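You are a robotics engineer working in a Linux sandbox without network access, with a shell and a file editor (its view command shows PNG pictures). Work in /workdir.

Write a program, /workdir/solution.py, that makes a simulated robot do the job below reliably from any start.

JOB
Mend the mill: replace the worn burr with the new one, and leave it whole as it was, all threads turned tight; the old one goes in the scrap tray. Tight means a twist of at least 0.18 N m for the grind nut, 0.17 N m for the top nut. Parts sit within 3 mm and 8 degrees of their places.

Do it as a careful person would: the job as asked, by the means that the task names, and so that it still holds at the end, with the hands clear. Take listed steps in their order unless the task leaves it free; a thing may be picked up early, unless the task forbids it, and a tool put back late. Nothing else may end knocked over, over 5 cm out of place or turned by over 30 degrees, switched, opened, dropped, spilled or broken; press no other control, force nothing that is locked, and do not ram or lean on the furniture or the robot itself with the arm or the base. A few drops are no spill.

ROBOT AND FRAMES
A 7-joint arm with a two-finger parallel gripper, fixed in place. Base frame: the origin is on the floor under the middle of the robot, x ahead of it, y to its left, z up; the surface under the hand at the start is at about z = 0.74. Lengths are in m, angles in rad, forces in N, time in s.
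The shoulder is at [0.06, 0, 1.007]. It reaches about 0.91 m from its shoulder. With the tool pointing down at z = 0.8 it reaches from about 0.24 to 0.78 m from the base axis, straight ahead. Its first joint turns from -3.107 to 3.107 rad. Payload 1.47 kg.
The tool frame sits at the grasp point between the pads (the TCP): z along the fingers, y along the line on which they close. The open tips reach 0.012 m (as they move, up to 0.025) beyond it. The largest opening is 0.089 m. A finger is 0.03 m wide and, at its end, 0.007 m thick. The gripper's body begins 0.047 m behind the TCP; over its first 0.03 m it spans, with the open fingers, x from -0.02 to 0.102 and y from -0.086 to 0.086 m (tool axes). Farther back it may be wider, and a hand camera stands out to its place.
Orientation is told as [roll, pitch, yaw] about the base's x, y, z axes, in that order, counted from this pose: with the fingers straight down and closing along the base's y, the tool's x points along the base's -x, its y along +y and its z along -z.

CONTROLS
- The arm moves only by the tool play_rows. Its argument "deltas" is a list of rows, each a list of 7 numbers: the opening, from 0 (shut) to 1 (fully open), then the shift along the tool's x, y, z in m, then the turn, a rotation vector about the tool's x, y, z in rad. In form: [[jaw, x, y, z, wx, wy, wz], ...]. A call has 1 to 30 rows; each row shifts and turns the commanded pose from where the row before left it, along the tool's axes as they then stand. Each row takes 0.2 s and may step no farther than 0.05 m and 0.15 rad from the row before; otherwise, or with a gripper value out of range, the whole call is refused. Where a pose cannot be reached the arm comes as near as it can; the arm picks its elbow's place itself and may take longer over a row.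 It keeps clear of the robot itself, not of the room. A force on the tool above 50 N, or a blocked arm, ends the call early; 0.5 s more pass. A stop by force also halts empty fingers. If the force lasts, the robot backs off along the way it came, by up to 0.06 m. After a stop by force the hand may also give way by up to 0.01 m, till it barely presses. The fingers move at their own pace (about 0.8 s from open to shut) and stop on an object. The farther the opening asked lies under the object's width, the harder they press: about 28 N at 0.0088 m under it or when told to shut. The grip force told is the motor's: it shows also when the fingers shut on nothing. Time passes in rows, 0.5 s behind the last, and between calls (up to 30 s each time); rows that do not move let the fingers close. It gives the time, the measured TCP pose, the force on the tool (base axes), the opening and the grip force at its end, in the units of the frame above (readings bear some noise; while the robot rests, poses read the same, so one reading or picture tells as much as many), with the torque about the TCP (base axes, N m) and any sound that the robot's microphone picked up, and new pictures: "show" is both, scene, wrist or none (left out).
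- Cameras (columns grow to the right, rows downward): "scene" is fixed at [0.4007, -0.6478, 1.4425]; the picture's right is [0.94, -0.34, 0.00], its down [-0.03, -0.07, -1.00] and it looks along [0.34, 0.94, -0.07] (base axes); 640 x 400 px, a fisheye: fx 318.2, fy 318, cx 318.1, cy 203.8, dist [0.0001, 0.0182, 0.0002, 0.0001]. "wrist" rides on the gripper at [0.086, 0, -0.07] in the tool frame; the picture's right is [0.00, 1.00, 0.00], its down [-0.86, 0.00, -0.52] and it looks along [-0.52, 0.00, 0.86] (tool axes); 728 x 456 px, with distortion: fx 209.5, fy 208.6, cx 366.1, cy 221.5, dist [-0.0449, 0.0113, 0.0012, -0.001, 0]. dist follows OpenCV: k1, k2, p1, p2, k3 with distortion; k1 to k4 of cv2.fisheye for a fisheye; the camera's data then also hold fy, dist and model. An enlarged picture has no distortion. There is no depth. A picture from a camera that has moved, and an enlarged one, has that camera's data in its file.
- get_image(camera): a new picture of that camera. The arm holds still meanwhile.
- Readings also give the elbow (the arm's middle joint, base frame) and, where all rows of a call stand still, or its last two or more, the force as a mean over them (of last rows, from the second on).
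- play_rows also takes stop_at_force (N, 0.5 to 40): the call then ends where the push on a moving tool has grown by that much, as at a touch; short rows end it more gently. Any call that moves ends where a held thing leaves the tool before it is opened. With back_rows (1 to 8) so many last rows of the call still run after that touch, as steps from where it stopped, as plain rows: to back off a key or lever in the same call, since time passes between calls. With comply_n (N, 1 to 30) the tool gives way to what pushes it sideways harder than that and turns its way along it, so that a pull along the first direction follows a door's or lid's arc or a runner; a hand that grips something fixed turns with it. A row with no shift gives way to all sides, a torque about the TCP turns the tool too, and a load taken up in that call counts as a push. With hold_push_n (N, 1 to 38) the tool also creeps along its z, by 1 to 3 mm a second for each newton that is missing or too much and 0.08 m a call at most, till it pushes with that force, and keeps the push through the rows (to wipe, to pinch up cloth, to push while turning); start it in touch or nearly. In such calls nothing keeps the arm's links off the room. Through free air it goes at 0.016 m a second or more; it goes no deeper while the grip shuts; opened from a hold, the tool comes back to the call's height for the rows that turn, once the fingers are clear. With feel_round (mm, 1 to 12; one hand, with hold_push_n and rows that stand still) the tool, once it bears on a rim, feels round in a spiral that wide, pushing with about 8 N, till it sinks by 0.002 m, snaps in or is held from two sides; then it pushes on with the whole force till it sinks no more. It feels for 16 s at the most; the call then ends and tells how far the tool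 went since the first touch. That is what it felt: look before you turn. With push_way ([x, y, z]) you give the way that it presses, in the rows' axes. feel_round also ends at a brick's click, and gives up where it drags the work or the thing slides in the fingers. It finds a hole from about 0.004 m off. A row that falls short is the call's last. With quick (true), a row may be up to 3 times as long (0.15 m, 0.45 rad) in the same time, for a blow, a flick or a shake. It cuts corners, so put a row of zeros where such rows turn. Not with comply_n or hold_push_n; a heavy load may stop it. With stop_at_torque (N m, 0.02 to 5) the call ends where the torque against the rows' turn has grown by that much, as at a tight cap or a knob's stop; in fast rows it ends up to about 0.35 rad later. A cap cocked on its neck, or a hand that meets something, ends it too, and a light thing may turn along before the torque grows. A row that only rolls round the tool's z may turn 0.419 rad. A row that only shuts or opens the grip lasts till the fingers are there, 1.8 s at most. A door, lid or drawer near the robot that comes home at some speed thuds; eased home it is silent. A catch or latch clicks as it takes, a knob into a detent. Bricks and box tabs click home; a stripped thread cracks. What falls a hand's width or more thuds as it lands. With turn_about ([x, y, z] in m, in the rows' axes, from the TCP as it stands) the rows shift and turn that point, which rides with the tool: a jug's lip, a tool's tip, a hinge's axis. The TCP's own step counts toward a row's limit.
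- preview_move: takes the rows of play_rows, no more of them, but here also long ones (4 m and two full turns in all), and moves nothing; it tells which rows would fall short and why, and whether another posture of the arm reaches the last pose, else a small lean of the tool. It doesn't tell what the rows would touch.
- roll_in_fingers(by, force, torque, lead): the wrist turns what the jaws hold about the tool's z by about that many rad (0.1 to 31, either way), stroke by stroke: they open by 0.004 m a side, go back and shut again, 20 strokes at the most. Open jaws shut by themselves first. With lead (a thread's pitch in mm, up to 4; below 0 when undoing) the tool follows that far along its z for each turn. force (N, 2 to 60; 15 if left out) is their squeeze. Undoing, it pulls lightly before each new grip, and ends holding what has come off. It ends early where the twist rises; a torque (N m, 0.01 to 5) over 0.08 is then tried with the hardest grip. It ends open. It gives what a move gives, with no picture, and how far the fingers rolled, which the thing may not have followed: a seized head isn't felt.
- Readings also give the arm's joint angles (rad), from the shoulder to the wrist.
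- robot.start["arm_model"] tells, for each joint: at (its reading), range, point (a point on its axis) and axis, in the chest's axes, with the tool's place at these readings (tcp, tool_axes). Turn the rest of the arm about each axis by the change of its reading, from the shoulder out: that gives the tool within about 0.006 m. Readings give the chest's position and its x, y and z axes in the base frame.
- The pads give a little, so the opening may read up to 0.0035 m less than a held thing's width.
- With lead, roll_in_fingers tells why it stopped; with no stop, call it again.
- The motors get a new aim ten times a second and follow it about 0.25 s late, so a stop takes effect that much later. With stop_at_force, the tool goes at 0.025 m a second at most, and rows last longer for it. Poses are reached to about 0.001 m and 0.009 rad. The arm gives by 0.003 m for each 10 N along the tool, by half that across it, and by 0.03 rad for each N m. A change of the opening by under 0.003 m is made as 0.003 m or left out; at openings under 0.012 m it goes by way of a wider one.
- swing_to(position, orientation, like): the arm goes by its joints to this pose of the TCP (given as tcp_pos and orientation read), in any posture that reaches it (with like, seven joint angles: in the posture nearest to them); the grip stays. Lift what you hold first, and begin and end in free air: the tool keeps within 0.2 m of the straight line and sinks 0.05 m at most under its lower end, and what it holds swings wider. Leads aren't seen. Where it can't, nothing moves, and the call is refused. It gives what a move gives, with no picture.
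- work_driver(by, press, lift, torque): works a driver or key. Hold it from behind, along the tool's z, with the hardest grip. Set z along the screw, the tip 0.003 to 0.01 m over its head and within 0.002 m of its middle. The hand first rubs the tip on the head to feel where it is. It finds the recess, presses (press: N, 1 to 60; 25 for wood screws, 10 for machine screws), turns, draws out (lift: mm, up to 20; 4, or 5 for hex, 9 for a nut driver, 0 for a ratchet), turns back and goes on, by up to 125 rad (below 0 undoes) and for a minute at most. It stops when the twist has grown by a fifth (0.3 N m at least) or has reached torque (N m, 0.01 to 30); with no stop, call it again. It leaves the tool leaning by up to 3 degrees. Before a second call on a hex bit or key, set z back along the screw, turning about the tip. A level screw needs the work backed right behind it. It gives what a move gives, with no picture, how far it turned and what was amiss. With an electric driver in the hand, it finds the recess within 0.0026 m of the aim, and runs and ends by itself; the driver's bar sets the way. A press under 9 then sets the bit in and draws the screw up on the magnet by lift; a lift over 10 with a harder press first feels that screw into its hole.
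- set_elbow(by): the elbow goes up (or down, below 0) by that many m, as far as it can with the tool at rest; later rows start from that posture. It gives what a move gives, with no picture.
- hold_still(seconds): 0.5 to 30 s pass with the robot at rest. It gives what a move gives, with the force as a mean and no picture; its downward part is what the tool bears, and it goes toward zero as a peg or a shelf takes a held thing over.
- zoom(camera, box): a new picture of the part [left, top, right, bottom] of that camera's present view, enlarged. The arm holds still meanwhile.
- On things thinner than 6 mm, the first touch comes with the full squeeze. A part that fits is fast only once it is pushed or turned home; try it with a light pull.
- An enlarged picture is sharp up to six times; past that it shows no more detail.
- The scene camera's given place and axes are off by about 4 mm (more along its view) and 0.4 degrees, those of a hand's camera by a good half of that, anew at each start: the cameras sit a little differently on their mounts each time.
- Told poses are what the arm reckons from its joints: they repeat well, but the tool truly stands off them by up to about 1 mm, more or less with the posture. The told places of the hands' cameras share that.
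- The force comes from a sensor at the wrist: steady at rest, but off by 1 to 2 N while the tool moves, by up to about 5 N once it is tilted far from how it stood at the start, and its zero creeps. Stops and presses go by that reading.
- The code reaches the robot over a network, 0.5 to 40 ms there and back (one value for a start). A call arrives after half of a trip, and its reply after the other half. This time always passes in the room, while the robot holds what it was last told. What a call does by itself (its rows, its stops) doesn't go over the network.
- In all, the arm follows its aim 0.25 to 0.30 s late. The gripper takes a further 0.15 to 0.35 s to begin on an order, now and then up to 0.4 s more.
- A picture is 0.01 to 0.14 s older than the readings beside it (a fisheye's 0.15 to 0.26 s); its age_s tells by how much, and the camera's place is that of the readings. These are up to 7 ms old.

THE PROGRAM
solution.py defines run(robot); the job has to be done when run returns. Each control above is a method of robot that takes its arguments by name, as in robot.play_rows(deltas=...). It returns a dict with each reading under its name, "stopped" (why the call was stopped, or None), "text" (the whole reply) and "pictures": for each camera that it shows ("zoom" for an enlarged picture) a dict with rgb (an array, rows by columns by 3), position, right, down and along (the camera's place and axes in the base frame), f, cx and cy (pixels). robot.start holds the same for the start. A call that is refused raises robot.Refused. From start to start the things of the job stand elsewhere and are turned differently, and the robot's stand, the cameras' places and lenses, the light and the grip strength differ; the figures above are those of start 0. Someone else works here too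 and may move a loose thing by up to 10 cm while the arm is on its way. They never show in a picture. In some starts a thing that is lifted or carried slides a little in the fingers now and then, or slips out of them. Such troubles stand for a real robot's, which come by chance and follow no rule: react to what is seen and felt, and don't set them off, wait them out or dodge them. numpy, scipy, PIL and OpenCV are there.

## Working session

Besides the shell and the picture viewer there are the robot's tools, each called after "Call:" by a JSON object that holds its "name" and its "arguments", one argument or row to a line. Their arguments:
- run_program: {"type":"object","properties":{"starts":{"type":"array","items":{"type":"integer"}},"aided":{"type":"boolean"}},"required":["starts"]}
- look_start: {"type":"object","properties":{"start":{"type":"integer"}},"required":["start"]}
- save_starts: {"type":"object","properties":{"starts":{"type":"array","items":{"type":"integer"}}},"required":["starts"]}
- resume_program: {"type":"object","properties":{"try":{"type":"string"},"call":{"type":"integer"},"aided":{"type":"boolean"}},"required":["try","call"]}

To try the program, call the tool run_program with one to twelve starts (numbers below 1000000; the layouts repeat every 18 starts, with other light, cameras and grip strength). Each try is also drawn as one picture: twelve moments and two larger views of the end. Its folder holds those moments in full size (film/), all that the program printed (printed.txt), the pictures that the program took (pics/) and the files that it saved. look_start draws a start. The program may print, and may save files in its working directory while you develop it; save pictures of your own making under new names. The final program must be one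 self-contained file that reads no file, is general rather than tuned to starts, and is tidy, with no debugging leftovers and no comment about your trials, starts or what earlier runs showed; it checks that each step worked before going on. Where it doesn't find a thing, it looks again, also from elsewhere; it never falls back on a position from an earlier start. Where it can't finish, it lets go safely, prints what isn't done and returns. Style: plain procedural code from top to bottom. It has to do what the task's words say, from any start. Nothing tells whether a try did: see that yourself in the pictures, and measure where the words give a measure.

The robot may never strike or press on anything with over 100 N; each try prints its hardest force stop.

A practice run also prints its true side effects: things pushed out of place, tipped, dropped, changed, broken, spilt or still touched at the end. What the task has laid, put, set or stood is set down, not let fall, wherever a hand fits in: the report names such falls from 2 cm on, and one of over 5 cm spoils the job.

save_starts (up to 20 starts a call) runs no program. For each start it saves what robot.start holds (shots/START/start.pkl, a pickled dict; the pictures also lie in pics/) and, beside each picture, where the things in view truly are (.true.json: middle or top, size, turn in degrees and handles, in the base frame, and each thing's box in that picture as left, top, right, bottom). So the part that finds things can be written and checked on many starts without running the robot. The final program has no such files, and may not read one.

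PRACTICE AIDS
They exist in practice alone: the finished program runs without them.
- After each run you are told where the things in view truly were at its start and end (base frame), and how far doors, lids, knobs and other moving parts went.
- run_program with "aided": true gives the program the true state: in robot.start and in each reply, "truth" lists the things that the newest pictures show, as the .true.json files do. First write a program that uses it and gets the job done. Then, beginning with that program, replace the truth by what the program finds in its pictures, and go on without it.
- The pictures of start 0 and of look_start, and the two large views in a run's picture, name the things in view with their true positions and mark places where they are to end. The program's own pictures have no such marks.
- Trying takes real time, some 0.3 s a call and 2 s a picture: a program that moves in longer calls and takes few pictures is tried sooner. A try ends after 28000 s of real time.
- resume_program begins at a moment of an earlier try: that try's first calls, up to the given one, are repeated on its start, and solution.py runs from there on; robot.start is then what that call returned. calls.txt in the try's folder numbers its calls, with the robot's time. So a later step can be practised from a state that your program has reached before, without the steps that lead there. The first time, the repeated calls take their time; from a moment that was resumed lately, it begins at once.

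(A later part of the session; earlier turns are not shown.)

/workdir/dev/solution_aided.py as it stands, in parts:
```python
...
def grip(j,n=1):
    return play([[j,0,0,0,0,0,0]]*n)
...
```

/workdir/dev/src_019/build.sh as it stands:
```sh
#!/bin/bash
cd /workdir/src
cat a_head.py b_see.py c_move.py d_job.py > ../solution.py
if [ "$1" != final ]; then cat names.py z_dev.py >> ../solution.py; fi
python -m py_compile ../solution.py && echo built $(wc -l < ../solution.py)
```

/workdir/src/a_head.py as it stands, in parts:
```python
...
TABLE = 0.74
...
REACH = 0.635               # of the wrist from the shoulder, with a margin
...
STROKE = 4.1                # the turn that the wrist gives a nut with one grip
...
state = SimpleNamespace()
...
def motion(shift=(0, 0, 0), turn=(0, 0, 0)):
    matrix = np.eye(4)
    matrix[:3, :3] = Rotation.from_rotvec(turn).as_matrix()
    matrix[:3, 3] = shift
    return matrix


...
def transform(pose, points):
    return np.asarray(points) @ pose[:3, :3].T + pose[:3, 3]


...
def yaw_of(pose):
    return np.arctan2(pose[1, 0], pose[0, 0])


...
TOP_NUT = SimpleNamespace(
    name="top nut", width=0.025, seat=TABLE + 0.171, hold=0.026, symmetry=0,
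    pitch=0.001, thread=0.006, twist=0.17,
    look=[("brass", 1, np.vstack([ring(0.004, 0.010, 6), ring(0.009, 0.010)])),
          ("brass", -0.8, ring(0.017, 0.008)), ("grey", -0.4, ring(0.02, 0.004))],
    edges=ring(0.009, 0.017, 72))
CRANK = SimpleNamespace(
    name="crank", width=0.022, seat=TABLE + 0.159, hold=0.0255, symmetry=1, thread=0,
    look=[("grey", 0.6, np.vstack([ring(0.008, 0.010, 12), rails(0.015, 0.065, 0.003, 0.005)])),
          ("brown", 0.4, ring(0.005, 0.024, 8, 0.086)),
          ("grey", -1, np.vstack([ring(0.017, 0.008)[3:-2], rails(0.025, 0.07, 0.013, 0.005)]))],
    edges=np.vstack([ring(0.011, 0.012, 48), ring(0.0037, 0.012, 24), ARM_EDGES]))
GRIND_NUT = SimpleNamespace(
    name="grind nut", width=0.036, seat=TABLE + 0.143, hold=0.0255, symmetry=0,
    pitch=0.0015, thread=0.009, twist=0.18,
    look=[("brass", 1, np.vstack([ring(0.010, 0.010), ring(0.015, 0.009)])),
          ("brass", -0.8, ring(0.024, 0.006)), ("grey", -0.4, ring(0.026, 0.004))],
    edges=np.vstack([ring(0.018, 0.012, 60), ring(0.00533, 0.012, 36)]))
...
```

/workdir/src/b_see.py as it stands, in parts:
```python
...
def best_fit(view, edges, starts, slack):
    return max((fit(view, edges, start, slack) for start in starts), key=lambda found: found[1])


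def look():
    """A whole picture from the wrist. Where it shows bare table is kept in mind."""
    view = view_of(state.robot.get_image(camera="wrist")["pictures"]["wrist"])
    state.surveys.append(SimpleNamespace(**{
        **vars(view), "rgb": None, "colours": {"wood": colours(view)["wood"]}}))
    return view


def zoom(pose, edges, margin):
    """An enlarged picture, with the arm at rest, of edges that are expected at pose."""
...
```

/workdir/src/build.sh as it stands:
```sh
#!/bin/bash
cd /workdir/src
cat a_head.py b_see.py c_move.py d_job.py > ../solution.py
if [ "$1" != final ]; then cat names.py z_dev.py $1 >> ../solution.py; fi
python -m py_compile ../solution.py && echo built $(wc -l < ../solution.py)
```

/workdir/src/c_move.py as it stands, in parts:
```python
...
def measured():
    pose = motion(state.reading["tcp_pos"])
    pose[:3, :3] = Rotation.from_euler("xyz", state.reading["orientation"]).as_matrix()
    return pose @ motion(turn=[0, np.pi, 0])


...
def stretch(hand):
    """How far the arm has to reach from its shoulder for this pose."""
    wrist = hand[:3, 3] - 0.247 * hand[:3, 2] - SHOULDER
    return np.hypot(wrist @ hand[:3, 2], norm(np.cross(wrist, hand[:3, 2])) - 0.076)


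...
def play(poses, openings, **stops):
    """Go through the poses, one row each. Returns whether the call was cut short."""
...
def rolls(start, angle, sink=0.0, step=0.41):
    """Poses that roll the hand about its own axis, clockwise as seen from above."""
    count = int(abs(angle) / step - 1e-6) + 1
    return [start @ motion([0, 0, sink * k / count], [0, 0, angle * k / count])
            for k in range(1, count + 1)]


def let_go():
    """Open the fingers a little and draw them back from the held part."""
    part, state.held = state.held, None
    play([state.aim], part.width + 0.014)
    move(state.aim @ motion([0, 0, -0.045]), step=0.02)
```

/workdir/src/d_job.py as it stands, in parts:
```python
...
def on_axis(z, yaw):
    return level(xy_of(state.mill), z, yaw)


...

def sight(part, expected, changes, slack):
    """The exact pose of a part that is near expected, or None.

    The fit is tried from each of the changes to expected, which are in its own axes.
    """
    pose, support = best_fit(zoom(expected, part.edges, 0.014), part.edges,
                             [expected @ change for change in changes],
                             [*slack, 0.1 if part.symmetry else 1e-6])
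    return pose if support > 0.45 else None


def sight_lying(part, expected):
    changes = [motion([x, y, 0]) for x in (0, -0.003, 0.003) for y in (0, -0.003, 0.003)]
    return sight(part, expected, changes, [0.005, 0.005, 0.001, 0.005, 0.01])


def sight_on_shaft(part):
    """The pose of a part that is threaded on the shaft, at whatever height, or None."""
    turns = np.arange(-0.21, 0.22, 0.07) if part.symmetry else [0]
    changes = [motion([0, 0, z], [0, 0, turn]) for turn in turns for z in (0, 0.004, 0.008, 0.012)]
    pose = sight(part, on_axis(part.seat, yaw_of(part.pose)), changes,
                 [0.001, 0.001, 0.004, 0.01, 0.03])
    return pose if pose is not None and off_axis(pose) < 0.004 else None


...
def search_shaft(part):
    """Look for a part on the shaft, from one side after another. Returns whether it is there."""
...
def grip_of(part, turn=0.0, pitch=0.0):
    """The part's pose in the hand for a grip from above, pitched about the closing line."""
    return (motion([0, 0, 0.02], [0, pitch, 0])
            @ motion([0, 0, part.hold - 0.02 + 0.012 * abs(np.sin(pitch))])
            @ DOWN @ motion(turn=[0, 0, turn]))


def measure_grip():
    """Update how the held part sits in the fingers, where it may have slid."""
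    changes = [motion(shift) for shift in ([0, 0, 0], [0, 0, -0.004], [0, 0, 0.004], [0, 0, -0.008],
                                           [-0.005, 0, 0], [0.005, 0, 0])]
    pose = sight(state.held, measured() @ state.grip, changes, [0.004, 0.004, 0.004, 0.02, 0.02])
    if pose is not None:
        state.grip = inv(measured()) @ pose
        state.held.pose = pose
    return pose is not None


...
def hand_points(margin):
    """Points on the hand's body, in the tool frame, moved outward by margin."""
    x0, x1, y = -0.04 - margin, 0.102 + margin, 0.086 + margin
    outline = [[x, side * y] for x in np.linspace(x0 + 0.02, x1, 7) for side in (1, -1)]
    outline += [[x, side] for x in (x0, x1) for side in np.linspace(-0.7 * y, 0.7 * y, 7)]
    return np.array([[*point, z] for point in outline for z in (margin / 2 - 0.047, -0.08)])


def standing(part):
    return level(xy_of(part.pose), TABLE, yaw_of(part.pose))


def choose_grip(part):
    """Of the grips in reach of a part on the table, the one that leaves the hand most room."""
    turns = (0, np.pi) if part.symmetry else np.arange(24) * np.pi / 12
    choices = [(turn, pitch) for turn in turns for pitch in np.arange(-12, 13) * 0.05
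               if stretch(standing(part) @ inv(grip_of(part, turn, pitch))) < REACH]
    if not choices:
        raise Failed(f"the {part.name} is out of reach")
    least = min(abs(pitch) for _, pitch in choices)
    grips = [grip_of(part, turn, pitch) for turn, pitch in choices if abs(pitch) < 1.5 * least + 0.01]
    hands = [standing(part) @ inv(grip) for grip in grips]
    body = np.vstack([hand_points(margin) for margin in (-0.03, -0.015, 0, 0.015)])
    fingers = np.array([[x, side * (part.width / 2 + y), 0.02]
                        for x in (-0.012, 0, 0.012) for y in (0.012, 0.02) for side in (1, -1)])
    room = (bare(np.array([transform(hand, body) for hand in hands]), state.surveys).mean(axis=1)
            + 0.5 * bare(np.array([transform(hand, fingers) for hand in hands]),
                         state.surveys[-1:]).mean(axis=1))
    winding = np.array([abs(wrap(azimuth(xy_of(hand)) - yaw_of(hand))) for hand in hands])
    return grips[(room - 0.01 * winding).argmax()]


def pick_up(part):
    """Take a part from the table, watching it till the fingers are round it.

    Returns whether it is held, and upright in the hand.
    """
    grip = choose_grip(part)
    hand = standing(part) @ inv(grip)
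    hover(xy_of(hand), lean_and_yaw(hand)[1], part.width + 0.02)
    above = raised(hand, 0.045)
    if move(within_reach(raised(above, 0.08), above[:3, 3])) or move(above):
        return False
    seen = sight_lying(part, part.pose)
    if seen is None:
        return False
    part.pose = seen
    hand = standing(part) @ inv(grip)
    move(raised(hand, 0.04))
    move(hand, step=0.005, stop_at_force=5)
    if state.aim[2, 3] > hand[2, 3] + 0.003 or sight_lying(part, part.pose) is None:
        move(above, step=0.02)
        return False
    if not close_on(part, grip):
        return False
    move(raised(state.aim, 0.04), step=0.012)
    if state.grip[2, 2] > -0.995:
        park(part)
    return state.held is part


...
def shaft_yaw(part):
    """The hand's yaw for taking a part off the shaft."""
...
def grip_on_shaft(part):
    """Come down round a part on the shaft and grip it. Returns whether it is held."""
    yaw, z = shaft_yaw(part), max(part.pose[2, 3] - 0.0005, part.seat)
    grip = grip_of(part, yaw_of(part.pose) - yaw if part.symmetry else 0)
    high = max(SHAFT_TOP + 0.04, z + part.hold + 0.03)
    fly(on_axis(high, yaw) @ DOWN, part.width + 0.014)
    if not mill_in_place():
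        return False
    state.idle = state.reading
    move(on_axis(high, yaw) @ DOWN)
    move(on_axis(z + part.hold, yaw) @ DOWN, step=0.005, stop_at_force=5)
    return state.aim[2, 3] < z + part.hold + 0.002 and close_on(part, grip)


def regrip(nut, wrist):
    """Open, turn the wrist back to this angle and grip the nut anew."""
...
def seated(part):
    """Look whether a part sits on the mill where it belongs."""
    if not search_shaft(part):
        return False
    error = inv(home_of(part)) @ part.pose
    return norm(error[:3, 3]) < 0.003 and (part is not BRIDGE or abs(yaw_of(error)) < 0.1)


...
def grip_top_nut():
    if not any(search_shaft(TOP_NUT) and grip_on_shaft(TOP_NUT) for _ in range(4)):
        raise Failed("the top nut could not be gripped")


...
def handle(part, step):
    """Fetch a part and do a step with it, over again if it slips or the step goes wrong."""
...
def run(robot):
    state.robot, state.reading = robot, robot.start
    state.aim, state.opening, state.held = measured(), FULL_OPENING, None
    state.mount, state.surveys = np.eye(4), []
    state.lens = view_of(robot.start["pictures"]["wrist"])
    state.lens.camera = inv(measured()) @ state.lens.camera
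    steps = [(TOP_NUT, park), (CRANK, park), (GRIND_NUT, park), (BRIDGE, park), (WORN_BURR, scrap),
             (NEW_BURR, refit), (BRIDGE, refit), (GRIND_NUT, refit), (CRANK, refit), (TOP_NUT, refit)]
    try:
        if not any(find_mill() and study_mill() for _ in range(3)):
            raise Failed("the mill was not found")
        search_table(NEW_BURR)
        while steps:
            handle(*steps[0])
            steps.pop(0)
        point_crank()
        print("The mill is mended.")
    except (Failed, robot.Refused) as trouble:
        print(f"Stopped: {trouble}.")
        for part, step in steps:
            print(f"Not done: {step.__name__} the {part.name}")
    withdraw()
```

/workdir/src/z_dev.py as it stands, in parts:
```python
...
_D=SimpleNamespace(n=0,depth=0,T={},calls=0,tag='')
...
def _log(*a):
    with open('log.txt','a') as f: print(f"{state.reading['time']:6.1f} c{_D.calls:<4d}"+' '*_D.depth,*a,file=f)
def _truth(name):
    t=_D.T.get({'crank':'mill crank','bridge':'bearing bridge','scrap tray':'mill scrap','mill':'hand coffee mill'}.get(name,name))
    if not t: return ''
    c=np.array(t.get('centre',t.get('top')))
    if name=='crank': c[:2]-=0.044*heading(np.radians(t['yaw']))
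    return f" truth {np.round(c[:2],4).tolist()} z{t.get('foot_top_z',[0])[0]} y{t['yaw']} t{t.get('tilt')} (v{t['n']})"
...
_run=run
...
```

```bash
cd /workdir/src && python - <<'E'
p='d_job.py'; s=open(p).read()
def rep(a,b):
    global s
    assert s.count(a)==1,(s.count(a),a)
    s=s.replace(a,b)
rep('''def sight(part, expected, changes, slack):
    """The exact pose of a part that is near expected, or None.

    The fit is tried from each of the changes to expected, which are in its own axes.
    """
    pose, support = best_fit(zoom(expected, part.edges, 0.014), part.edges,
                             [expected @ change for change in changes],
                             [*slack, 0.1 if part.symmetry else 1e-6])
''','''def sight(part, starts, slack):
    """The exact pose of a part that is near one of the starts, or None."""
    pose, support = best_fit(zoom(starts[0], part.edges, 0.014), part.edges, starts,
                             [*slack, 0.1 if part.symmetry else 1e-6])
''')
rep('''    changes = [motion([x, y, 0]) for x in (0, -0.003, 0.003) for y in (0, -0.003, 0.003)]
    return sight(part, expected, changes, [0.005, 0.005, 0.001, 0.005, 0.01])''',
'''    starts = [expected @ motion([x, y, 0]) for x in (0, -0.003, 0.003) for y in (0, -0.003, 0.003)]
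    return sight(part, starts, [0.005, 0.005, 0.001, 0.005, 0.01])''')
rep('''    turns = np.arange(-0.21, 0.22, 0.07) if part.symmetry else [0]
    changes = [motion([0, 0, z], [0, 0, turn]) for turn in turns for z in (0, 0.004, 0.008, 0.012)]
    pose = sight(part, on_axis(part.seat, yaw_of(part.pose)), changes,
                 [0.001, 0.001, 0.004, 0.01, 0.03])''',
'''    turns = (0, -0.07, 0.07, -0.14, 0.14, -0.21, 0.21) if part.symmetry else (0,)
    starts = [on_axis(part.seat + rise, yaw_of(part.pose) + turn)
              for turn in turns for rise in (0, 0.005, 0.01)]
    pose = sight(part, starts, [0.0005, 0.0005, 0.004, 0.01, 0.03])''')
rep('''    changes = [motion(shift) for shift in ([0, 0, 0], [0, 0, -0.004], [0, 0, 0.004], [0, 0, -0.008],
                                           [-0.005, 0, 0], [0.005, 0, 0])]
    pose = sight(state.held, measured() @ state.grip, changes, [0.004, 0.004, 0.004, 0.02, 0.02])''',
'''    slides = [(0, 0), (0, 0.004), (0, -0.004), (0, 0.008), (0.005, 0), (-0.005, 0)]
    starts = [state.aim @ motion([x, 0, z]) @ state.grip for x, z in slides]
    pose = sight(state.held, starts, [0.004, 0.004, 0.004, 0.02, 0.02])''')
rep("if state.grip[2, 2] > -0.995:","if grip[2, 2] > -0.9999:")
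rep('''    choices = [(turn, pitch) for turn in turns for pitch in np.arange(-12, 13) * 0.05
               if stretch(standing(part) @ inv(grip_of(part, turn, pitch))) < REACH]''',
'''    choices = [(turn, pitch) for turn in turns for pitch in np.arange(-12, 13) * 0.05
               if allowed(standing(part) @ inv(grip_of(part, turn, pitch)))]''')
rep('''def standing(part):''','''def allowed(hand):
    """Whether the arm reaches this pose with the hand's body clear of the table."""
    return stretch(hand) < REACH and transform(hand, hand_points(0))[:, 2].min() > TABLE + 0.012


def standing(part):''')
rep("yaw, z = shaft_yaw(part), max(part.pose[2, 3] - 0.0005, part.seat)",
    "yaw = shaft_yaw(part)\n    z = part.seat if part.pose[2, 3] < part.seat + 0.004 else part.pose[2, 3]")
rep("return norm(error[:3, 3]) < 0.003 and","return norm(error[:3, 3]) < 0.004 and")
rep("except (Failed, robot.Refused) as trouble:\n        print(f\"Stopped","except (Failed, Slipped, robot.Refused) as trouble:\n        print(f\"Stopped")
open(p,'w').write(s)
E
cat > x_break.py <<'E'

def _breakaway(nut,tag):
    T=[]
    for k in range(10):
        play(rolls(state.aim,-0.08),0); T.append(round(state.idle['torque'][2]-state.reading['torque'][2],2))
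    _log('BREAK',tag,nut.name,T,'gf',state.reading['gripper_force'])
_un=unscrew
def unscrew(nut):
    if not hasattr(nut,'_b'):
        nut._b=1; _breakaway(nut,'orig'); regrip(nut,STROKE/2)
    return _un(nut)
_tight=tighten
def tighten(nut):
    n0=_D.calls; r=_tight(nut); _log('TIGHT',nut.name,'steps',_D.calls-n0-3,r,state.reading['torque'][2]-state.idle['torque'][2]); return r
def _experiment(robot):
    _run(robot); _D.tag='jobend'; look()
    _log('JOBEND',*[n+_truth(n) for n in ('mill','crank','top nut','grind nut','bridge','new burr','worn burr','scrap tray')])
    grip_top_nut(); _breakaway(TOP_NUT,'mine'); let_go()
    handle(TOP_NUT,park); handle(CRANK,park)
    search_shaft(GRIND_NUT); grip_on_shaft(GRIND_NUT); _breakaway(GRIND_NUT,'mine'); let_go()
E
./build.sh x_break.py
```

```text
built 1193
```

Call:
{"name": "run_program", "arguments": {
  "starts": [1,4,5,6,7,8,9,10,11,12,15,16],
  "aided": true
}}

```text
start 1: the program ran to its end; ended at 1529 s after 1211 calls; force stops 0; side effects: none; picture: runs/020_start1/film.png
truly, at the start (base frame, m): new burr middle [0.52, 0.147, 0.757], turned 77.0 degrees; bearing bridge middle [0.635, 0.03, 0.874], turned -90.0 degrees; mill crank middle [0.66, -0.006, 0.917], turned -55.0 degrees; grind nut middle [0.635, 0.03, 0.889], turned -90.0 degrees; top nut middle [0.635, 0.03, 0.92], turned -90.0 degrees; worn burr middle [0.635, 0.03, 0.848], turned -90.0 degrees; mill scrap top [0.665, -0.23, 0.744], turned -90.0 degrees
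truly, at the end (base frame, m): new burr middle [0.635, 0.03, 0.848], turned 36.0 degrees; bearing bridge middle [0.635, 0.031, 0.874], turned -90.0 degrees; mill crank middle [0.499, -0.17, 0.758], turned -41.0 degrees; grind nut middle [0.635, 0.03, 0.889], turned -84.0 degrees; top nut middle [0.395, 0.021, 0.749], turned -92.0 degrees; worn burr middle [0.664, -0.23, 0.761], turned 159.0 degrees; mill scrap top [0.665, -0.23, 0.744], turned -90.0 degrees; hand coffee mill middle [0.635, 0.03, 0.831], turned -90.0 degrees; coffee mill drawer middle [0.624, 0.03, 0.77], slid to 0.0 (shut 0.0, open 0.06); scrap tray middle [0.665, -0.23, 0.752], turned -90.0 degrees; leaflet middle [0.79, 0.388, 0.873], turned -104.0 degrees
truly, parts that move: coffee mill drawer slides from 0 (shut) to 60 (open) mm: 0 at the start, 0 to 0 on the way, 0 at the end
the grind nut slipped out of the fingers; looking for it
Stopped: the crank does not stay the way it pointed.
the top nut slipped out of the fingers; looking for it

start 4: the program ran to its end; ended at 1447 s after 1139 calls; force stops 0; side effects: none; picture: runs/020_start4/film.png
truly, at the start (base frame, m): new burr middle [0.507, 0.195, 0.757], turned -100.0 degrees; bearing bridge middle [0.685, 0.08, 0.874], turned -90.0 degrees; mill crank middle [0.71, 0.044, 0.917], turned -55.0 degrees; grind nut middle [0.685, 0.08, 0.889], turned -90.0 degrees; top nut middle [0.685, 0.08, 0.92], turned -90.0 degrees; worn burr middle [0.685, 0.08, 0.848], turned -90.0 degrees; mill scrap top [0.715, -0.18, 0.744], turned -90.0 degrees
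truly, at the end (base frame, m): new burr middle [0.685, 0.08, 0.848], turned -95.0 degrees; bearing bridge middle [0.685, 0.08, 0.874], turned -90.0 degrees; mill crank middle [0.536, -0.13, 0.758], turned -61.0 degrees; grind nut middle [0.685, 0.08, 0.889], turned -79.0 degrees; top nut middle [0.444, 0.07, 0.749], turned 163.0 degrees; worn burr middle [0.714, -0.179, 0.761], turned 164.0 degrees; mill scrap top [0.715, -0.18, 0.744], turned -90.0 degrees; hand coffee mill middle [0.685, 0.08, 0.831], turned -90.0 degrees; coffee mill drawer middle [0.674, 0.08, 0.77], slid to 0.0 (shut 0.0, open 0.06); scrap tray middle [0.715, -0.18, 0.752], turned -90.0 degrees; leaflet middle [0.933, 0.42, 0.873], turned -94.0 degrees
truly, parts that move: coffee mill drawer slides from 0 (shut) to 60 (open) mm: 0 at the start, 0 to 0 on the way, 0 at the end
The mill is mended.

start 5: the program ran to its end; ended at 1319 s after 1049 calls; force stops 0; side effects: none; picture: runs/020_start5/film.png
truly, at the start (base frame, m): new burr middle [0.57, 0.162, 0.757], turned 35.0 degrees; bearing bridge middle [0.635, 0.03, 0.874], turned -90.0 degrees; mill crank middle [0.66, -0.006, 0.917], turned -55.0 degrees; grind nut middle [0.635, 0.03, 0.889], turned -90.0 degrees; top nut middle [0.635, 0.03, 0.92], turned -90.0 degrees; worn burr middle [0.635, 0.03, 0.848], turned -90.0 degrees; mill scrap top [0.665, -0.23, 0.744], turned -90.0 degrees
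truly, at the end (base frame, m): new burr middle [0.635, 0.03, 0.848], turned -51.0 degrees; bearing bridge middle [0.635, 0.03, 0.874], turned -90.0 degrees; mill crank middle [0.487, -0.18, 0.758], turned -62.0 degrees; grind nut middle [0.635, 0.03, 0.889], turned -84.0 degrees; top nut middle [0.395, 0.019, 0.749], turned 155.0 degrees; worn burr middle [0.664, -0.23, 0.761], turned 160.0 degrees; mill scrap top [0.665, -0.23, 0.744], turned -90.0 degrees; hand coffee mill middle [0.635, 0.03, 0.831], turned -90.0 degrees; coffee mill drawer middle [0.624, 0.03, 0.77], slid to 0.0 (shut 0.0, open 0.06); scrap tray middle [0.665, -0.23, 0.752], turned -90.0 degrees; leaflet middle [0.889, 0.336, 0.873], turned -83.0 degrees
truly, parts that move: coffee mill drawer slides from 0 (shut) to 60 (open) mm: 0 at the start, 0 to 0 on the way, 0 at the end
The mill is mended.

start 6: the program ran to its end; ended at 1321 s after 1042 calls; force stops 0; side effects: none; picture: runs/020_start6/film.png
truly, at the start (base frame, m): new burr middle [0.404, 0.027, 0.757], turned -36.0 degrees; bearing bridge middle [0.635, -0.02, 0.874], turned -90.0 degrees; mill crank middle [0.66, -0.056, 0.917], turned -55.0 degrees; grind nut middle [0.635, -0.02, 0.889], turned -90.0 degrees; top nut middle [0.635, -0.02, 0.92], turned -90.0 degrees; worn burr middle [0.635, -0.02, 0.848], turned -90.0 degrees; mill scrap top [0.665, -0.28, 0.744], turned -90.0 degrees
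truly, at the end (base frame, m): new burr middle [0.635, -0.019, 0.848], turned -38.0 degrees; bearing bridge middle [0.636, -0.02, 0.874], turned -90.0 degrees; mill crank middle [0.488, -0.23, 0.758], turned -61.0 degrees; grind nut middle [0.635, -0.02, 0.889], turned -64.0 degrees; top nut middle [0.395, -0.029, 0.749], turned -174.0 degrees; worn burr middle [0.665, -0.279, 0.761], turned -25.0 degrees; mill scrap top [0.665, -0.28, 0.744], turned -90.0 degrees; hand coffee mill middle [0.635, -0.02, 0.831], turned -90.0 degrees; coffee mill drawer middle [0.624, -0.02, 0.77], slid to 0.0 (shut 0.0, open 0.06); scrap tray middle [0.665, -0.28, 0.752], turned -90.0 degrees; leaflet middle [0.748, 0.395, 0.873], turned -96.0 degrees
truly, parts that move: coffee mill drawer slides from 0 (shut) to 60 (open) mm: 0 at the start, 0 to 0 on the way, 0 at the end
The mill is mended.

start 7: the program ran to its end; ended at 1537 s after 1261 calls; force stops 0; side effects: none; picture: runs/020_start7/film.png
truly, at the start (base frame, m): new burr middle [0.783, 0.003, 0.757], turned 65.0 degrees; bearing bridge middle [0.635, 0.03, 0.874], turned -90.0 degrees; mill crank middle [0.66, -0.006, 0.917], turned -55.0 degrees; grind nut middle [0.635, 0.03, 0.889], turned -90.0 degrees; top nut middle [0.635, 0.03, 0.92], turned -90.0 degrees; worn burr middle [0.635, 0.03, 0.848], turned -90.0 degrees; mill scrap top [0.665, -0.23, 0.744], turned -90.0 degrees
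truly, at the end (base frame, m): new burr middle [0.635, 0.03, 0.848], turned 107.0 degrees; bearing bridge middle [0.635, 0.03, 0.874], turned -90.0 degrees; mill crank middle [0.485, -0.181, 0.758], turned -63.0 degrees; grind nut middle [0.635, 0.03, 0.889], turned -53.0 degrees; top nut middle [0.396, 0.02, 0.749], turned 153.0 degrees; worn burr middle [0.663, -0.232, 0.761], turned 152.0 degrees; mill scrap top [0.665, -0.23, 0.744], turned -90.0 degrees; hand coffee mill middle [0.635, 0.03, 0.831], turned -90.0 degrees; coffee mill drawer middle [0.624, 0.03, 0.77], slid to 0.0 (shut 0.0, open 0.06); scrap tray middle [0.665, -0.23, 0.752], turned -90.0 degrees; leaflet middle [0.801, 0.376, 0.873], turned -91.0 degrees
truly, parts that move: coffee mill drawer slides from 0 (shut) to 60 (open) mm: 0 at the start, 0 to 0 on the way, 0 at the end
the grind nut slipped out of the fingers; looking for it
the crank slipped out of the fingers; looking for it
Stopped: the crank does not stay the way it pointed.

start 8: the program ran to its end; ended at 1311 s after 996 calls; force stops 0; side effects: none; picture: runs/020_start8/film.png
truly, at the start (base frame, m): new burr middle [0.65, 0.171, 0.757], turned 149.0 degrees; bearing bridge middle [0.635, 0.03, 0.874], turned -90.0 degrees; mill crank middle [0.66, -0.006, 0.917], turned -55.0 degrees; grind nut middle [0.635, 0.03, 0.889], turned -90.0 degrees; top nut middle [0.635, 0.03, 0.92], turned -90.0 degrees; worn burr middle [0.635, 0.03, 0.848], turned -90.0 degrees; mill scrap top [0.665, -0.23, 0.744], turned -90.0 degrees
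truly, at the end (base frame, m): new burr middle [0.635, 0.03, 0.848], turned 47.0 degrees; bearing bridge middle [0.636, 0.03, 0.874], turned -90.0 degrees; mill crank middle [0.486, -0.18, 0.758], turned -62.0 degrees; grind nut middle [0.635, 0.03, 0.889], turned -53.0 degrees; top nut middle [0.394, 0.019, 0.749], turned -163.0 degrees; worn burr middle [0.663, -0.228, 0.761], turned 160.0 degrees; mill scrap top [0.666, -0.23, 0.744], turned -90.0 degrees; hand coffee mill middle [0.635, 0.03, 0.831], turned -90.0 degrees; coffee mill drawer middle [0.624, 0.03, 0.77], slid to 0.0 (shut 0.0, open 0.06); scrap tray middle [0.666, -0.23, 0.752], turned -90.0 degrees; leaflet middle [0.822, 0.414, 0.873], turned -94.0 degrees
truly, parts that move: coffee mill drawer slides from 0 (shut) to 60 (open) mm: 0 at the start, 0 to 0 on the way, 0 at the end
The mill is mended.

start 9: the program ran to its end; ended at 1428 s after 1151 calls; force stops 0; side effects: none; picture: runs/020_start9/film.png
truly, at the start (base frame, m): new burr middle [0.501, 0.177, 0.757], turned 118.0 degrees; bearing bridge middle [0.635, 0.03, 0.874], turned -90.0 degrees; mill crank middle [0.66, -0.006, 0.917], turned -55.0 degrees; grind nut middle [0.635, 0.03, 0.889], turned -90.0 degrees; top nut middle [0.635, 0.03, 0.92], turned -90.0 degrees; worn burr middle [0.635, 0.03, 0.848], turned -90.0 degrees; mill scrap top [0.665, -0.23, 0.744], turned -90.0 degrees
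truly, at the end (base frame, m): new burr middle [0.636, 0.03, 0.848], turned 106.0 degrees; bearing bridge middle [0.636, 0.03, 0.874], turned -90.0 degrees; mill crank middle [0.5, -0.169, 0.758], turned -40.0 degrees; grind nut middle [0.635, 0.03, 0.889], turned -84.0 degrees; top nut middle [0.396, 0.02, 0.749], turned -165.0 degrees; worn burr middle [0.663, -0.23, 0.761], turned 159.0 degrees; mill scrap top [0.666, -0.23, 0.744], turned -90.0 degrees; hand coffee mill middle [0.635, 0.03, 0.831], turned -90.0 degrees; coffee mill drawer middle [0.624, 0.03, 0.77], slid to 0.0 (shut 0.0, open 0.06); scrap tray middle [0.666, -0.23, 0.752], turned -90.0 degrees; leaflet middle [0.9, 0.292, 0.873], turned -95.0 degrees
truly, parts that move: coffee mill drawer slides from 0 (shut) to 60 (open) mm: 0 at the start, 0 to 0 on the way, 0 at the end
Stopped: the crank does not stay the way it pointed.

start 10: the program ran to its end; ended at 1597 s after 1263 calls; force stops 0; side effects: none; picture: runs/020_start10/film.png
truly, at the start (base frame, m): new burr middle [0.574, -0.398, 0.757], turned 21.0 degrees; bearing bridge middle [0.47, -0.498, 0.874], turned -135.0 degrees; mill crank middle [0.463, -0.542, 0.917], turned -100.0 degrees; grind nut middle [0.47, -0.498, 0.889], turned -135.0 degrees; top nut middle [0.47, -0.498, 0.92], turned -135.0 degrees; worn burr middle [0.47, -0.498, 0.848], turned -135.0 degrees; mill scrap top [0.308, -0.703, 0.744], turned -135.0 degrees
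truly, at the end (base frame, m): new burr middle [0.47, -0.499, 0.848], turned -92.0 degrees; bearing bridge middle [0.47, -0.499, 0.874], turned -135.0 degrees; mill crank middle [0.235, -0.553, 0.758], turned -83.0 degrees; grind nut middle [0.47, -0.499, 0.889], turned 131.0 degrees; top nut middle [0.471, -0.259, 0.749], turned 120.0 degrees; worn burr middle [0.307, -0.703, 0.761], turned -70.0 degrees; mill scrap top [0.308, -0.703, 0.744], turned -135.0 degrees; hand coffee mill middle [0.47, -0.499, 0.831], turned -135.0 degrees; scrap tray middle [0.308, -0.703, 0.752], turned -135.0 degrees; leaflet middle [0.874, -0.465, 0.873], turned -134.0 degrees
truly, parts that move: coffee mill drawer slides from 0 (shut) to 60 (open) mm: 0 at the start, 0 to 0 on the way, 0 at the end
Stopped: the crank does not stay the way it pointed.

start 11: the program ran to its end; ended at 1459 s after 1134 calls; force stops 0; side effects: none; picture: runs/020_start11/film.png
truly, at the start (base frame, m): new burr middle [0.607, 0.095, 0.757], turned 145.0 degrees; bearing bridge middle [0.685, -0.02, 0.874], turned -90.0 degrees; mill crank middle [0.71, -0.056, 0.917], turned -55.0 degrees; grind nut middle [0.685, -0.02, 0.889], turned -90.0 degrees; top nut middle [0.685, -0.02, 0.92], turned -90.0 degrees; worn burr middle [0.685, -0.02, 0.848], turned -90.0 degrees; mill scrap top [0.715, -0.28, 0.744], turned -90.0 degrees
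truly, at the end (base frame, m): new burr middle [0.685, -0.02, 0.848], turned 41.0 degrees; bearing bridge middle [0.686, -0.02, 0.874], turned -90.0 degrees; mill crank middle [0.538, -0.231, 0.758], turned -61.0 degrees; grind nut middle [0.685, -0.02, 0.889], turned -60.0 degrees; top nut middle [0.446, -0.031, 0.749], turned 116.0 degrees; worn burr middle [0.715, -0.28, 0.761], turned -22.0 degrees; mill scrap top [0.715, -0.28, 0.744], turned -90.0 degrees; hand coffee mill middle [0.685, -0.02, 0.831], turned -90.0 degrees; coffee mill drawer middle [0.674, -0.02, 0.77], slid to 0.0 (shut 0.0, open 0.06); scrap tray middle [0.715, -0.28, 0.752], turned -90.0 degrees; leaflet middle [0.903, 0.322, 0.873], turned -72.0 degrees
truly, parts that move: coffee mill drawer slides from 0 (shut) to 60 (open) mm: 0 at the start, 0 to 0 on the way, 0 at the end
the new burr slipped out of the fingers; looking for it
the top nut slipped out of the fingers; looking for it
The mill is mended.

start 12: the program ran to its end; ended at 1434 s after 1157 calls; force stops 0; side effects: none; picture: runs/020_start12/film.png
truly, at the start (base frame, m): new burr middle [0.648, 0.193, 0.757], turned -49.0 degrees; bearing bridge middle [0.635, 0.03, 0.874], turned -90.0 degrees; mill crank middle [0.66, -0.006, 0.917], turned -55.0 degrees; grind nut middle [0.635, 0.03, 0.889], turned -90.0 degrees; top nut middle [0.635, 0.03, 0.92], turned -90.0 degrees; worn burr middle [0.635, 0.03, 0.848], turned -90.0 degrees; mill scrap top [0.665, -0.23, 0.744], turned -90.0 degrees
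truly, at the end (base frame, m): new burr middle [0.635, 0.03, 0.848], turned -105.0 degrees; bearing bridge middle [0.635, 0.03, 0.874], turned -90.0 degrees; mill crank middle [0.488, -0.182, 0.758], turned -61.0 degrees; grind nut middle [0.635, 0.03, 0.889], turned -84.0 degrees; top nut middle [0.394, 0.02, 0.749], turned -165.0 degrees; worn burr middle [0.666, -0.23, 0.761], turned 159.0 degrees; mill scrap top [0.665, -0.23, 0.744], turned -90.0 degrees; hand coffee mill middle [0.635, 0.03, 0.831], turned -90.0 degrees; coffee mill drawer middle [0.624, 0.03, 0.77], slid to 0.0 (shut 0.0, open 0.06); scrap tray middle [0.665, -0.23, 0.752], turned -90.0 degrees; leaflet middle [0.901, 0.224, 0.873], turned -93.0 degrees
truly, parts that move: coffee mill drawer slides from 0 (shut) to 60 (open) mm: 0 at the start, 0 to 0 on the way, 0 at the end
The mill is mended.

start 15: the program ran to its end; ended at 1459 s after 1128 calls; force stops 0; side effects: none; picture: runs/020_start15/film.png
truly, at the start (base frame, m): new burr middle [0.584, 0.36, 0.757], turned 84.0 degrees; bearing bridge middle [0.635, 0.23, 0.874], turned -90.0 degrees; mill crank middle [0.66, 0.194, 0.917], turned -55.0 degrees; grind nut middle [0.635, 0.23, 0.889], turned -90.0 degrees; top nut middle [0.635, 0.23, 0.92], turned -90.0 degrees; worn burr middle [0.635, 0.23, 0.848], turned -90.0 degrees; mill scrap top [0.665, -0.03, 0.744], turned -90.0 degrees
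truly, at the end (base frame, m): new burr middle [0.635, 0.23, 0.848], turned 15.0 degrees; bearing bridge middle [0.635, 0.23, 0.874], turned -90.0 degrees; mill crank middle [0.487, 0.021, 0.758], turned -61.0 degrees; grind nut middle [0.635, 0.23, 0.889], turned -65.0 degrees; top nut middle [0.394, 0.22, 0.749], turned -163.0 degrees; worn burr middle [0.663, -0.03, 0.761], turned 177.0 degrees; mill scrap top [0.665, -0.03, 0.744], turned -90.0 degrees; hand coffee mill middle [0.635, 0.23, 0.831], turned -90.0 degrees; coffee mill drawer middle [0.624, 0.23, 0.77], slid to 0.0 (shut 0.0, open 0.06); leaflet middle [0.867, 0.436, 0.873], turned -86.0 degrees; scrap tray middle [0.665, -0.03, 0.752], turned -90.0 degrees
truly, parts that move: coffee mill drawer slides from 0 (shut) to 60 (open) mm: 0 at the start, 0 to 0 on the way, 0 at the end
Stopped: the crank does not stay the way it pointed.

start 16: the program ran to its end; ended at 1456 s after 1154 calls; force stops 0; side effects: none; picture: runs/020_start16/film.png
truly, at the start (base frame, m): new burr middle [0.667, 0.078, 0.757], turned 174.0 degrees; bearing bridge middle [0.685, -0.07, 0.874], turned -90.0 degrees; mill crank middle [0.71, -0.106, 0.917], turned -55.0 degrees; grind nut middle [0.685, -0.07, 0.889], turned -90.0 degrees; top nut middle [0.685, -0.07, 0.92], turned -90.0 degrees; worn burr middle [0.685, -0.07, 0.848], turned -90.0 degrees; mill scrap top [0.715, -0.33, 0.744], turned -90.0 degrees
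truly, at the end (base frame, m): new burr middle [0.685, -0.07, 0.848], turned 47.0 degrees; bearing bridge middle [0.685, -0.07, 0.874], turned -90.0 degrees; mill crank middle [0.548, -0.27, 0.758], turned -42.0 degrees; grind nut middle [0.685, -0.07, 0.889], turned 173.0 degrees; top nut middle [0.445, -0.08, 0.749], turned -153.0 degrees; worn burr middle [0.715, -0.329, 0.761], turned -27.0 degrees; mill scrap top [0.715, -0.33, 0.744], turned -90.0 degrees; hand coffee mill middle [0.685, -0.07, 0.831], turned -90.0 degrees; coffee mill drawer middle [0.674, -0.07, 0.77], slid to 0.0 (shut 0.0, open 0.06); scrap tray middle [0.715, -0.33, 0.752], turned -90.0 degrees; leaflet middle [0.855, 0.271, 0.873], turned -105.0 degrees
truly, parts that move: coffee mill drawer slides from 0 (shut) to 60 (open) mm: 0 at the start, 0 to 0 on the way, 0 at the end
Stopped: the crank does not stay the way it pointed.
```

```bash
cd /workdir; for s in 1 4 5 6 7 8 9 10 11 12 15 16; do echo == $s; grep -h "BREAK\|TIGHT" runs/020_start$s/log.txt | sed 's/^.\{12\} *//' | tr '\n' ';' | sed 's/ nut//g; s/, / /g; s/0\.\([0-9]\)/.\1/g' | cut -c1-640; echo; done
```

```text
== 1
BREAK orig top [.07 .07 .09 .07 .03 .03 .05 .01 .03 .02] gf 28.2;BREAK orig grind [.03 -.03 .03 -.02 -.01 .03 .03 .0 .02 .01] gf 28.3;TIGHT grind steps 1 True .43;TIGHT top steps 12 True .3;TIGHT top steps 12 True .31;TIGHT top steps 23 True .35;TIGHT top steps 30 True .16999999999999998;TIGHT top steps 19 True .32;BREAK mine top [.14 .14 .11 .11 .18 .19 .16 .13 .14 .1] gf 27.9;BREAK mine grind [.33 .21 .16 .07 .03 .01 .03 .03 .01 .03] gf 28.3;

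== 4
BREAK orig top [.07 .08 .08 .08 .06 .05 .04 .03 .03 .04] gf 27.8;BREAK orig grind [-.03 -.01 .01 .02 .03 .03 .01 .03 .03 .04] gf 27.5;TIGHT grind steps 2 True .46;TIGHT top steps 15 True .34;TIGHT top steps 20 True .31;TIGHT top steps 30 True .23;TIGHT top steps 30 True .26;BREAK mine top [.14 .09 .16 .2 .22 .19 .17 .15 .13 .2] gf 28.2;BREAK mine grind [.33 .26 .17 .04 .32 .19 .15 .07 -.01 .01] gf 28.1;

== 5
BREAK orig top [.06 .06 .06 .06 .05 .04 .03 .02 .03 .03] gf 27.8;BREAK orig grind [-.02 -.03 .02 -.03 .03 .01 .02 .02 .01 .03] gf 28.3;TIGHT grind steps 4 True .49;TIGHT top steps 12 True .38;TIGHT top steps 11 True .31;TIGHT top steps 17 True .33;TIGHT top steps 23 True .32;BREAK mine top [.24 .23 .14 .09 .12 .25 .24 .24 .17 .14] gf 27.8;BREAK mine grind [.16 .08 .44 .28 .18 .12 .05 .03 -.01 .03] gf 27.8;

== 6
BREAK orig top [.06 .06 .05 .05 .03 .04 .04 .02 .01 .02] gf 27.8;BREAK orig grind [.03 -.01 -.03 .02 -.02 .01 .0 .0 .02 -.01] gf 27.6;TIGHT grind steps 1 True .34;TIGHT top steps 15 True .32;TIGHT top steps 12 True .33;TIGHT top steps 17 True .32;BREAK mine top [.24 .16 .16 .19 .16 .13 .14 .09 .15 .08] gf 28.1;BREAK mine grind [.2 .1 .06 .03 .0 .04 .01 -.02 .01 .02] gf 27.6;

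== 7
BREAK orig top [.03 .04 .04 .05 .04 .03 .01 .01 .02 .0] gf 28.0;BREAK orig grind [.03 .03 .02 .0 .02 .03 .03 .03 .03 .02] gf 27.8;TIGHT grind steps 4 True .3;TIGHT top steps 30 True .31;TIGHT top steps 19 True .33999999999999997;TIGHT top steps 30 True .27999999999999997;TIGHT top steps 14 True .33999999999999997;TIGHT top steps 30 True .37;BREAK mine top [.13 .05 .21 .23 .29 .2 .2 .16 .16 .13] gf 28.2;BREAK mine grind [.06 .17 .16 .02 .03 -.01 .03 .02 .02 .0] gf 25.6;

== 8
BREAK orig top [.07 .09 .05 .07 .06 .04 .02 .01 .01 .03] gf 28.0;BREAK orig grind [.02 .02 .03 -.02 -.01 .0 .02 .0 .03 .0] gf 28.3;TIGHT grind steps 4 True .32;TIGHT top steps 24 True .32;TIGHT top steps 12 True .32;TIGHT top steps 16 True .33;BREAK mine top [.2 .17 .17 .14 .13 .13 .1 .08 .08 .08] gf 28.1;BREAK mine grind [.07 .19 .16 .08 .02 .03 .02 .02 -.02 .03] gf 28.2;

== 9
BREAK orig top [.06 .09 .06 .06 .06 .04 .04 .04 .04 .04] gf 27.7;BREAK orig grind [.04 .03 .03 .01 .04 .04 .04 .04 .04 .03] gf 28.3;TIGHT grind steps 2 True .51;TIGHT top steps 18 True .29000000000000004;TIGHT top steps 12 True .29000000000000004;TIGHT top steps 18 True .32;TIGHT top steps 30 True .18;TIGHT top steps 13 True .31;BREAK mine top [.19 .12 .1 .09 .05 .16 .15 .14 .09 .15] gf 28.1;BREAK mine grind [.36 .27 .18 .08 .38 .21 .15 .13 .06 -.01] gf 25.3;

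== 10
BREAK orig top [.08 .1 .05 .06 .05 .03 .03 .03 .03 .04] gf 27.6;BREAK orig grind [.03 .03 .01 .02 .02 .02 .02 .02 .03 .0] gf 28.0;TIGHT grind steps 1 True .42;TIGHT top steps 12 True .3;TIGHT top steps 12 True .3;TIGHT top steps 18 True .34;TIGHT top steps 30 True .19;TIGHT top steps 19 True .38;BREAK mine top [.09 .07 .1 .19 .2 .16 .15 .11 .1 .06] gf 27.9;BREAK mine grind [.21 .2 .12 .06 .02 .03 .02 .02 .03 .04] gf 27.1;

== 11
BREAK orig top [.06 .06 .06 .04 .04 .03 .03 .02 .03 .02] gf 28.6;BREAK orig grind [.03 .03 .03 .04 .04 .03 .03 .03 .04 .04] gf 28.1;TIGHT grind steps 1 True .5;TIGHT top steps 23 True .35;TIGHT top steps 12 True .32;TIGHT top steps 30 True .21000000000000002;TIGHT top steps 30 True .15;BREAK mine top [.22 .19 .16 .1 .06 .22 .24 .24 .17 .2] gf 28.6;BREAK mine grind [.26 .16 .12 .07 .02 .0 .02 -.01 .0 .02] gf 27.8;

== 12
BREAK orig top [.07 .05 .04 .04 .02 .03 .02 .0 .01 .01] gf 27.9;BREAK orig grind [-.01 .02 -.01 -.03 .01 -.03 .02 -.01 -.01 -.01] gf 27.2;TIGHT grind steps 3 True .49;TIGHT top steps 15 True .29000000000000004;TIGHT top steps 9 True .33;TIGHT top steps 30 True .11;TIGHT top steps 30 True .16;BREAK mine top [.05 .2 .24 .17 .17 .19 .14 .13 .14 .13] gf 27.9;BREAK mine grind [.24 .15 .07 .35 .21 .13 .11 .03 .02 .02] gf 27.7;

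== 15
BREAK orig top [.06 .06 .06 .05 .04 .03 .02 .02 .0 .03] gf 28.1;BREAK orig grind [-.01 .02 .03 .03 .02 .03 .02 .03 .03 .04] gf 26.7;TIGHT grind steps 1 True .31;TIGHT top steps 11 True .31;TIGHT top steps 10 True .3;TIGHT top steps 30 True .18;TIGHT top steps 10 True .33;TIGHT top steps 16 True .33999999999999997;BREAK mine top [.24 .23 .2 .21 .21 .17 .15 .17 .14 .13] gf 27.9;BREAK mine grind [.04 .19 .19 .12 .04 .0 .02 .01 .0 .0] gf 26.0;

== 16
BREAK orig top [.04 .06 .05 .05 .04 .04 .02 .02 .03 .02] gf 27.9;BREAK orig grind [-.03 .01 .02 -.02 -.02 .01 .01 .0 .0 -.01] gf 27.8;TIGHT grind steps 1 True .33999999999999997;TIGHT top steps 30 True .18;TIGHT top steps 10 True .33999999999999997;TIGHT top steps 17 True .31;TIGHT top steps 23 True .32999999999999996;TIGHT top steps 12 True .3;BREAK mine top [.21 .16 .15 .24 .12 .11 .1 .08 .11 .08] gf 27.9;BREAK mine grind [.19 .12 .07 .04 .04 .02 .04 .03 .04 .04] gf 27.3;
```

```bash
cd /workdir; for s in 1 4 5 6 7 8 9 10 11 12 15 16; do echo == $s $(sed -n '/> put_on crank/,/JOBEND/p' runs/020_start$s/log.txt | grep "sight crank\|crank_angle\|> point_crank"| sed 's/.*> point_crank.*/PC/; s/.*sight crank.* y\([-0-9.]*\) t.* y\([-0-9.]*\) t.*/s\1(\2)/; s/.*crank_angle.* deg \([-0-9.]*\) .* y\([-0-9.]*\) t.*/a\1(\2)/'); done
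```

```text
== 1 s-46.8(-47.0) s-46.8(-47.0) s-46.6(-47.0) PC a-60.1(-60.0) a-59.4(-59.0) a-61.3(-61.0) a-59.8(-60.0) a-61.7(-62.0) a-60.0(-60.0) a-59.2(-59.0) a-58.8(-59.0)
== 4 s-46.6(-47.0) s-46.5(-47.0) s-46.5(-47.0) s-46.4(-47.0) s-46.5(-47.0) PC a-61.3(-61.0) a-59.7(-60.0) a-64.1(-64.0) a-61.7(-62.0) a-61.3(-61.0) a-59.7(-60.0) a-57.8(-58.0)
== 5 s-47.5(-47.0) s-47.0(-47.0) s-47.0(-47.0) PC a-61.2(-61.0) a-59.9(-60.0) a-62.1(-62.0) a-57.5(-57.0) a-60.5(-60.0) a-59.9(-59.0) a-59.0(-59.0)
== 6 s-46.4(-47.0) s-46.3(-46.0) s-46.4(-46.0) s-46.4(-46.0) s-46.3(-46.0) s-46.2(-46.0) s-45.8(-46.0) PC a-60.3(-60.0) a-59.4(-60.0) a-62.0(-62.0) a-57.5(-58.0) a-58.8(-59.0)
== 7 s-54.1(-55.0) s-54.3(-55.0) s-54.3(-55.0) s-54.4(-55.0) s-46.9(-47.0) s-46.1(-46.0) s-46.4(-47.0) PC a-64.3(-64.0) a-62.0(-62.0) a-63.3(-63.0) a-60.9(-61.0) a-61.7(-62.0) a-59.9(-60.0) a-46.5(-47.0) a-45.3(-45.0)
== 8 s-46.9(-47.0) s-46.8(-47.0) s-46.5(-47.0) s-46.4(-46.0) PC a-64.3(-64.0) a-62.0(-62.0) a-62.4(-62.0) a-60.5(-60.0) a-59.2(-59.0)
== 9 s-47.5(-47.0) s-47.0(-47.0) s-47.0(-47.0) PC a-61.9(-62.0) a-60.3(-60.0) a-61.5(-61.0) a-58.8(-58.0) a-60.1(-60.0) a-59.6(-59.0) a-60.4(-60.0) a-59.7(-59.0)
== 10 s-90.5(-92.0) s-92.6(-93.0) s-91.5(-92.0) s-91.6(-91.0) PC a-105.4(-105.0) a-104.4(-104.0) a-106.2(-106.0) a-102.4(-103.0) a-104.8(-105.0) a-104.1(-104.0) a-105.1(-105.0) a-104.3(-104.0)
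== 11 s-46.6(-47.0) s-47.4(-47.0) s-47.0(-47.0) s-47.0(-47.0) PC a-64.5(-64.0) a-62.2(-62.0) a-62.6(-62.0) a-60.7(-60.0) a-63.6(-63.0) a-61.4(-61.0) a-58.6(-58.0)
== 12 s-45.5(-47.0) s-47.8(-48.0) s-48.3(-48.0) PC a-62.3(-62.0) a-60.5(-60.0) a-61.4(-61.0) a-58.8(-59.0) a-63.8(-64.0) a-61.5(-61.0) a-58.8(-58.0)
== 15 s-46.8(-47.0) s-46.3(-46.0) s-46.5(-47.0) PC a-60.9(-61.0) a-59.7(-60.0) a-62.1(-62.0) a-60.3(-60.0) a-63.4(-63.0) a-60.9(-61.0) a-45.3(-45.0) a-44.0(-44.0)
== 16 s-46.2(-47.0) s-47.3(-47.0) s-46.5(-46.0) s-46.3(-46.0) PC a-64.4(-64.0) a-61.9(-62.0) a-61.0(-61.0) a-58.4(-58.0) a-59.4(-59.0) a-59.0(-59.0) a-59.4(-59.0) a-58.8(-59.0)
```

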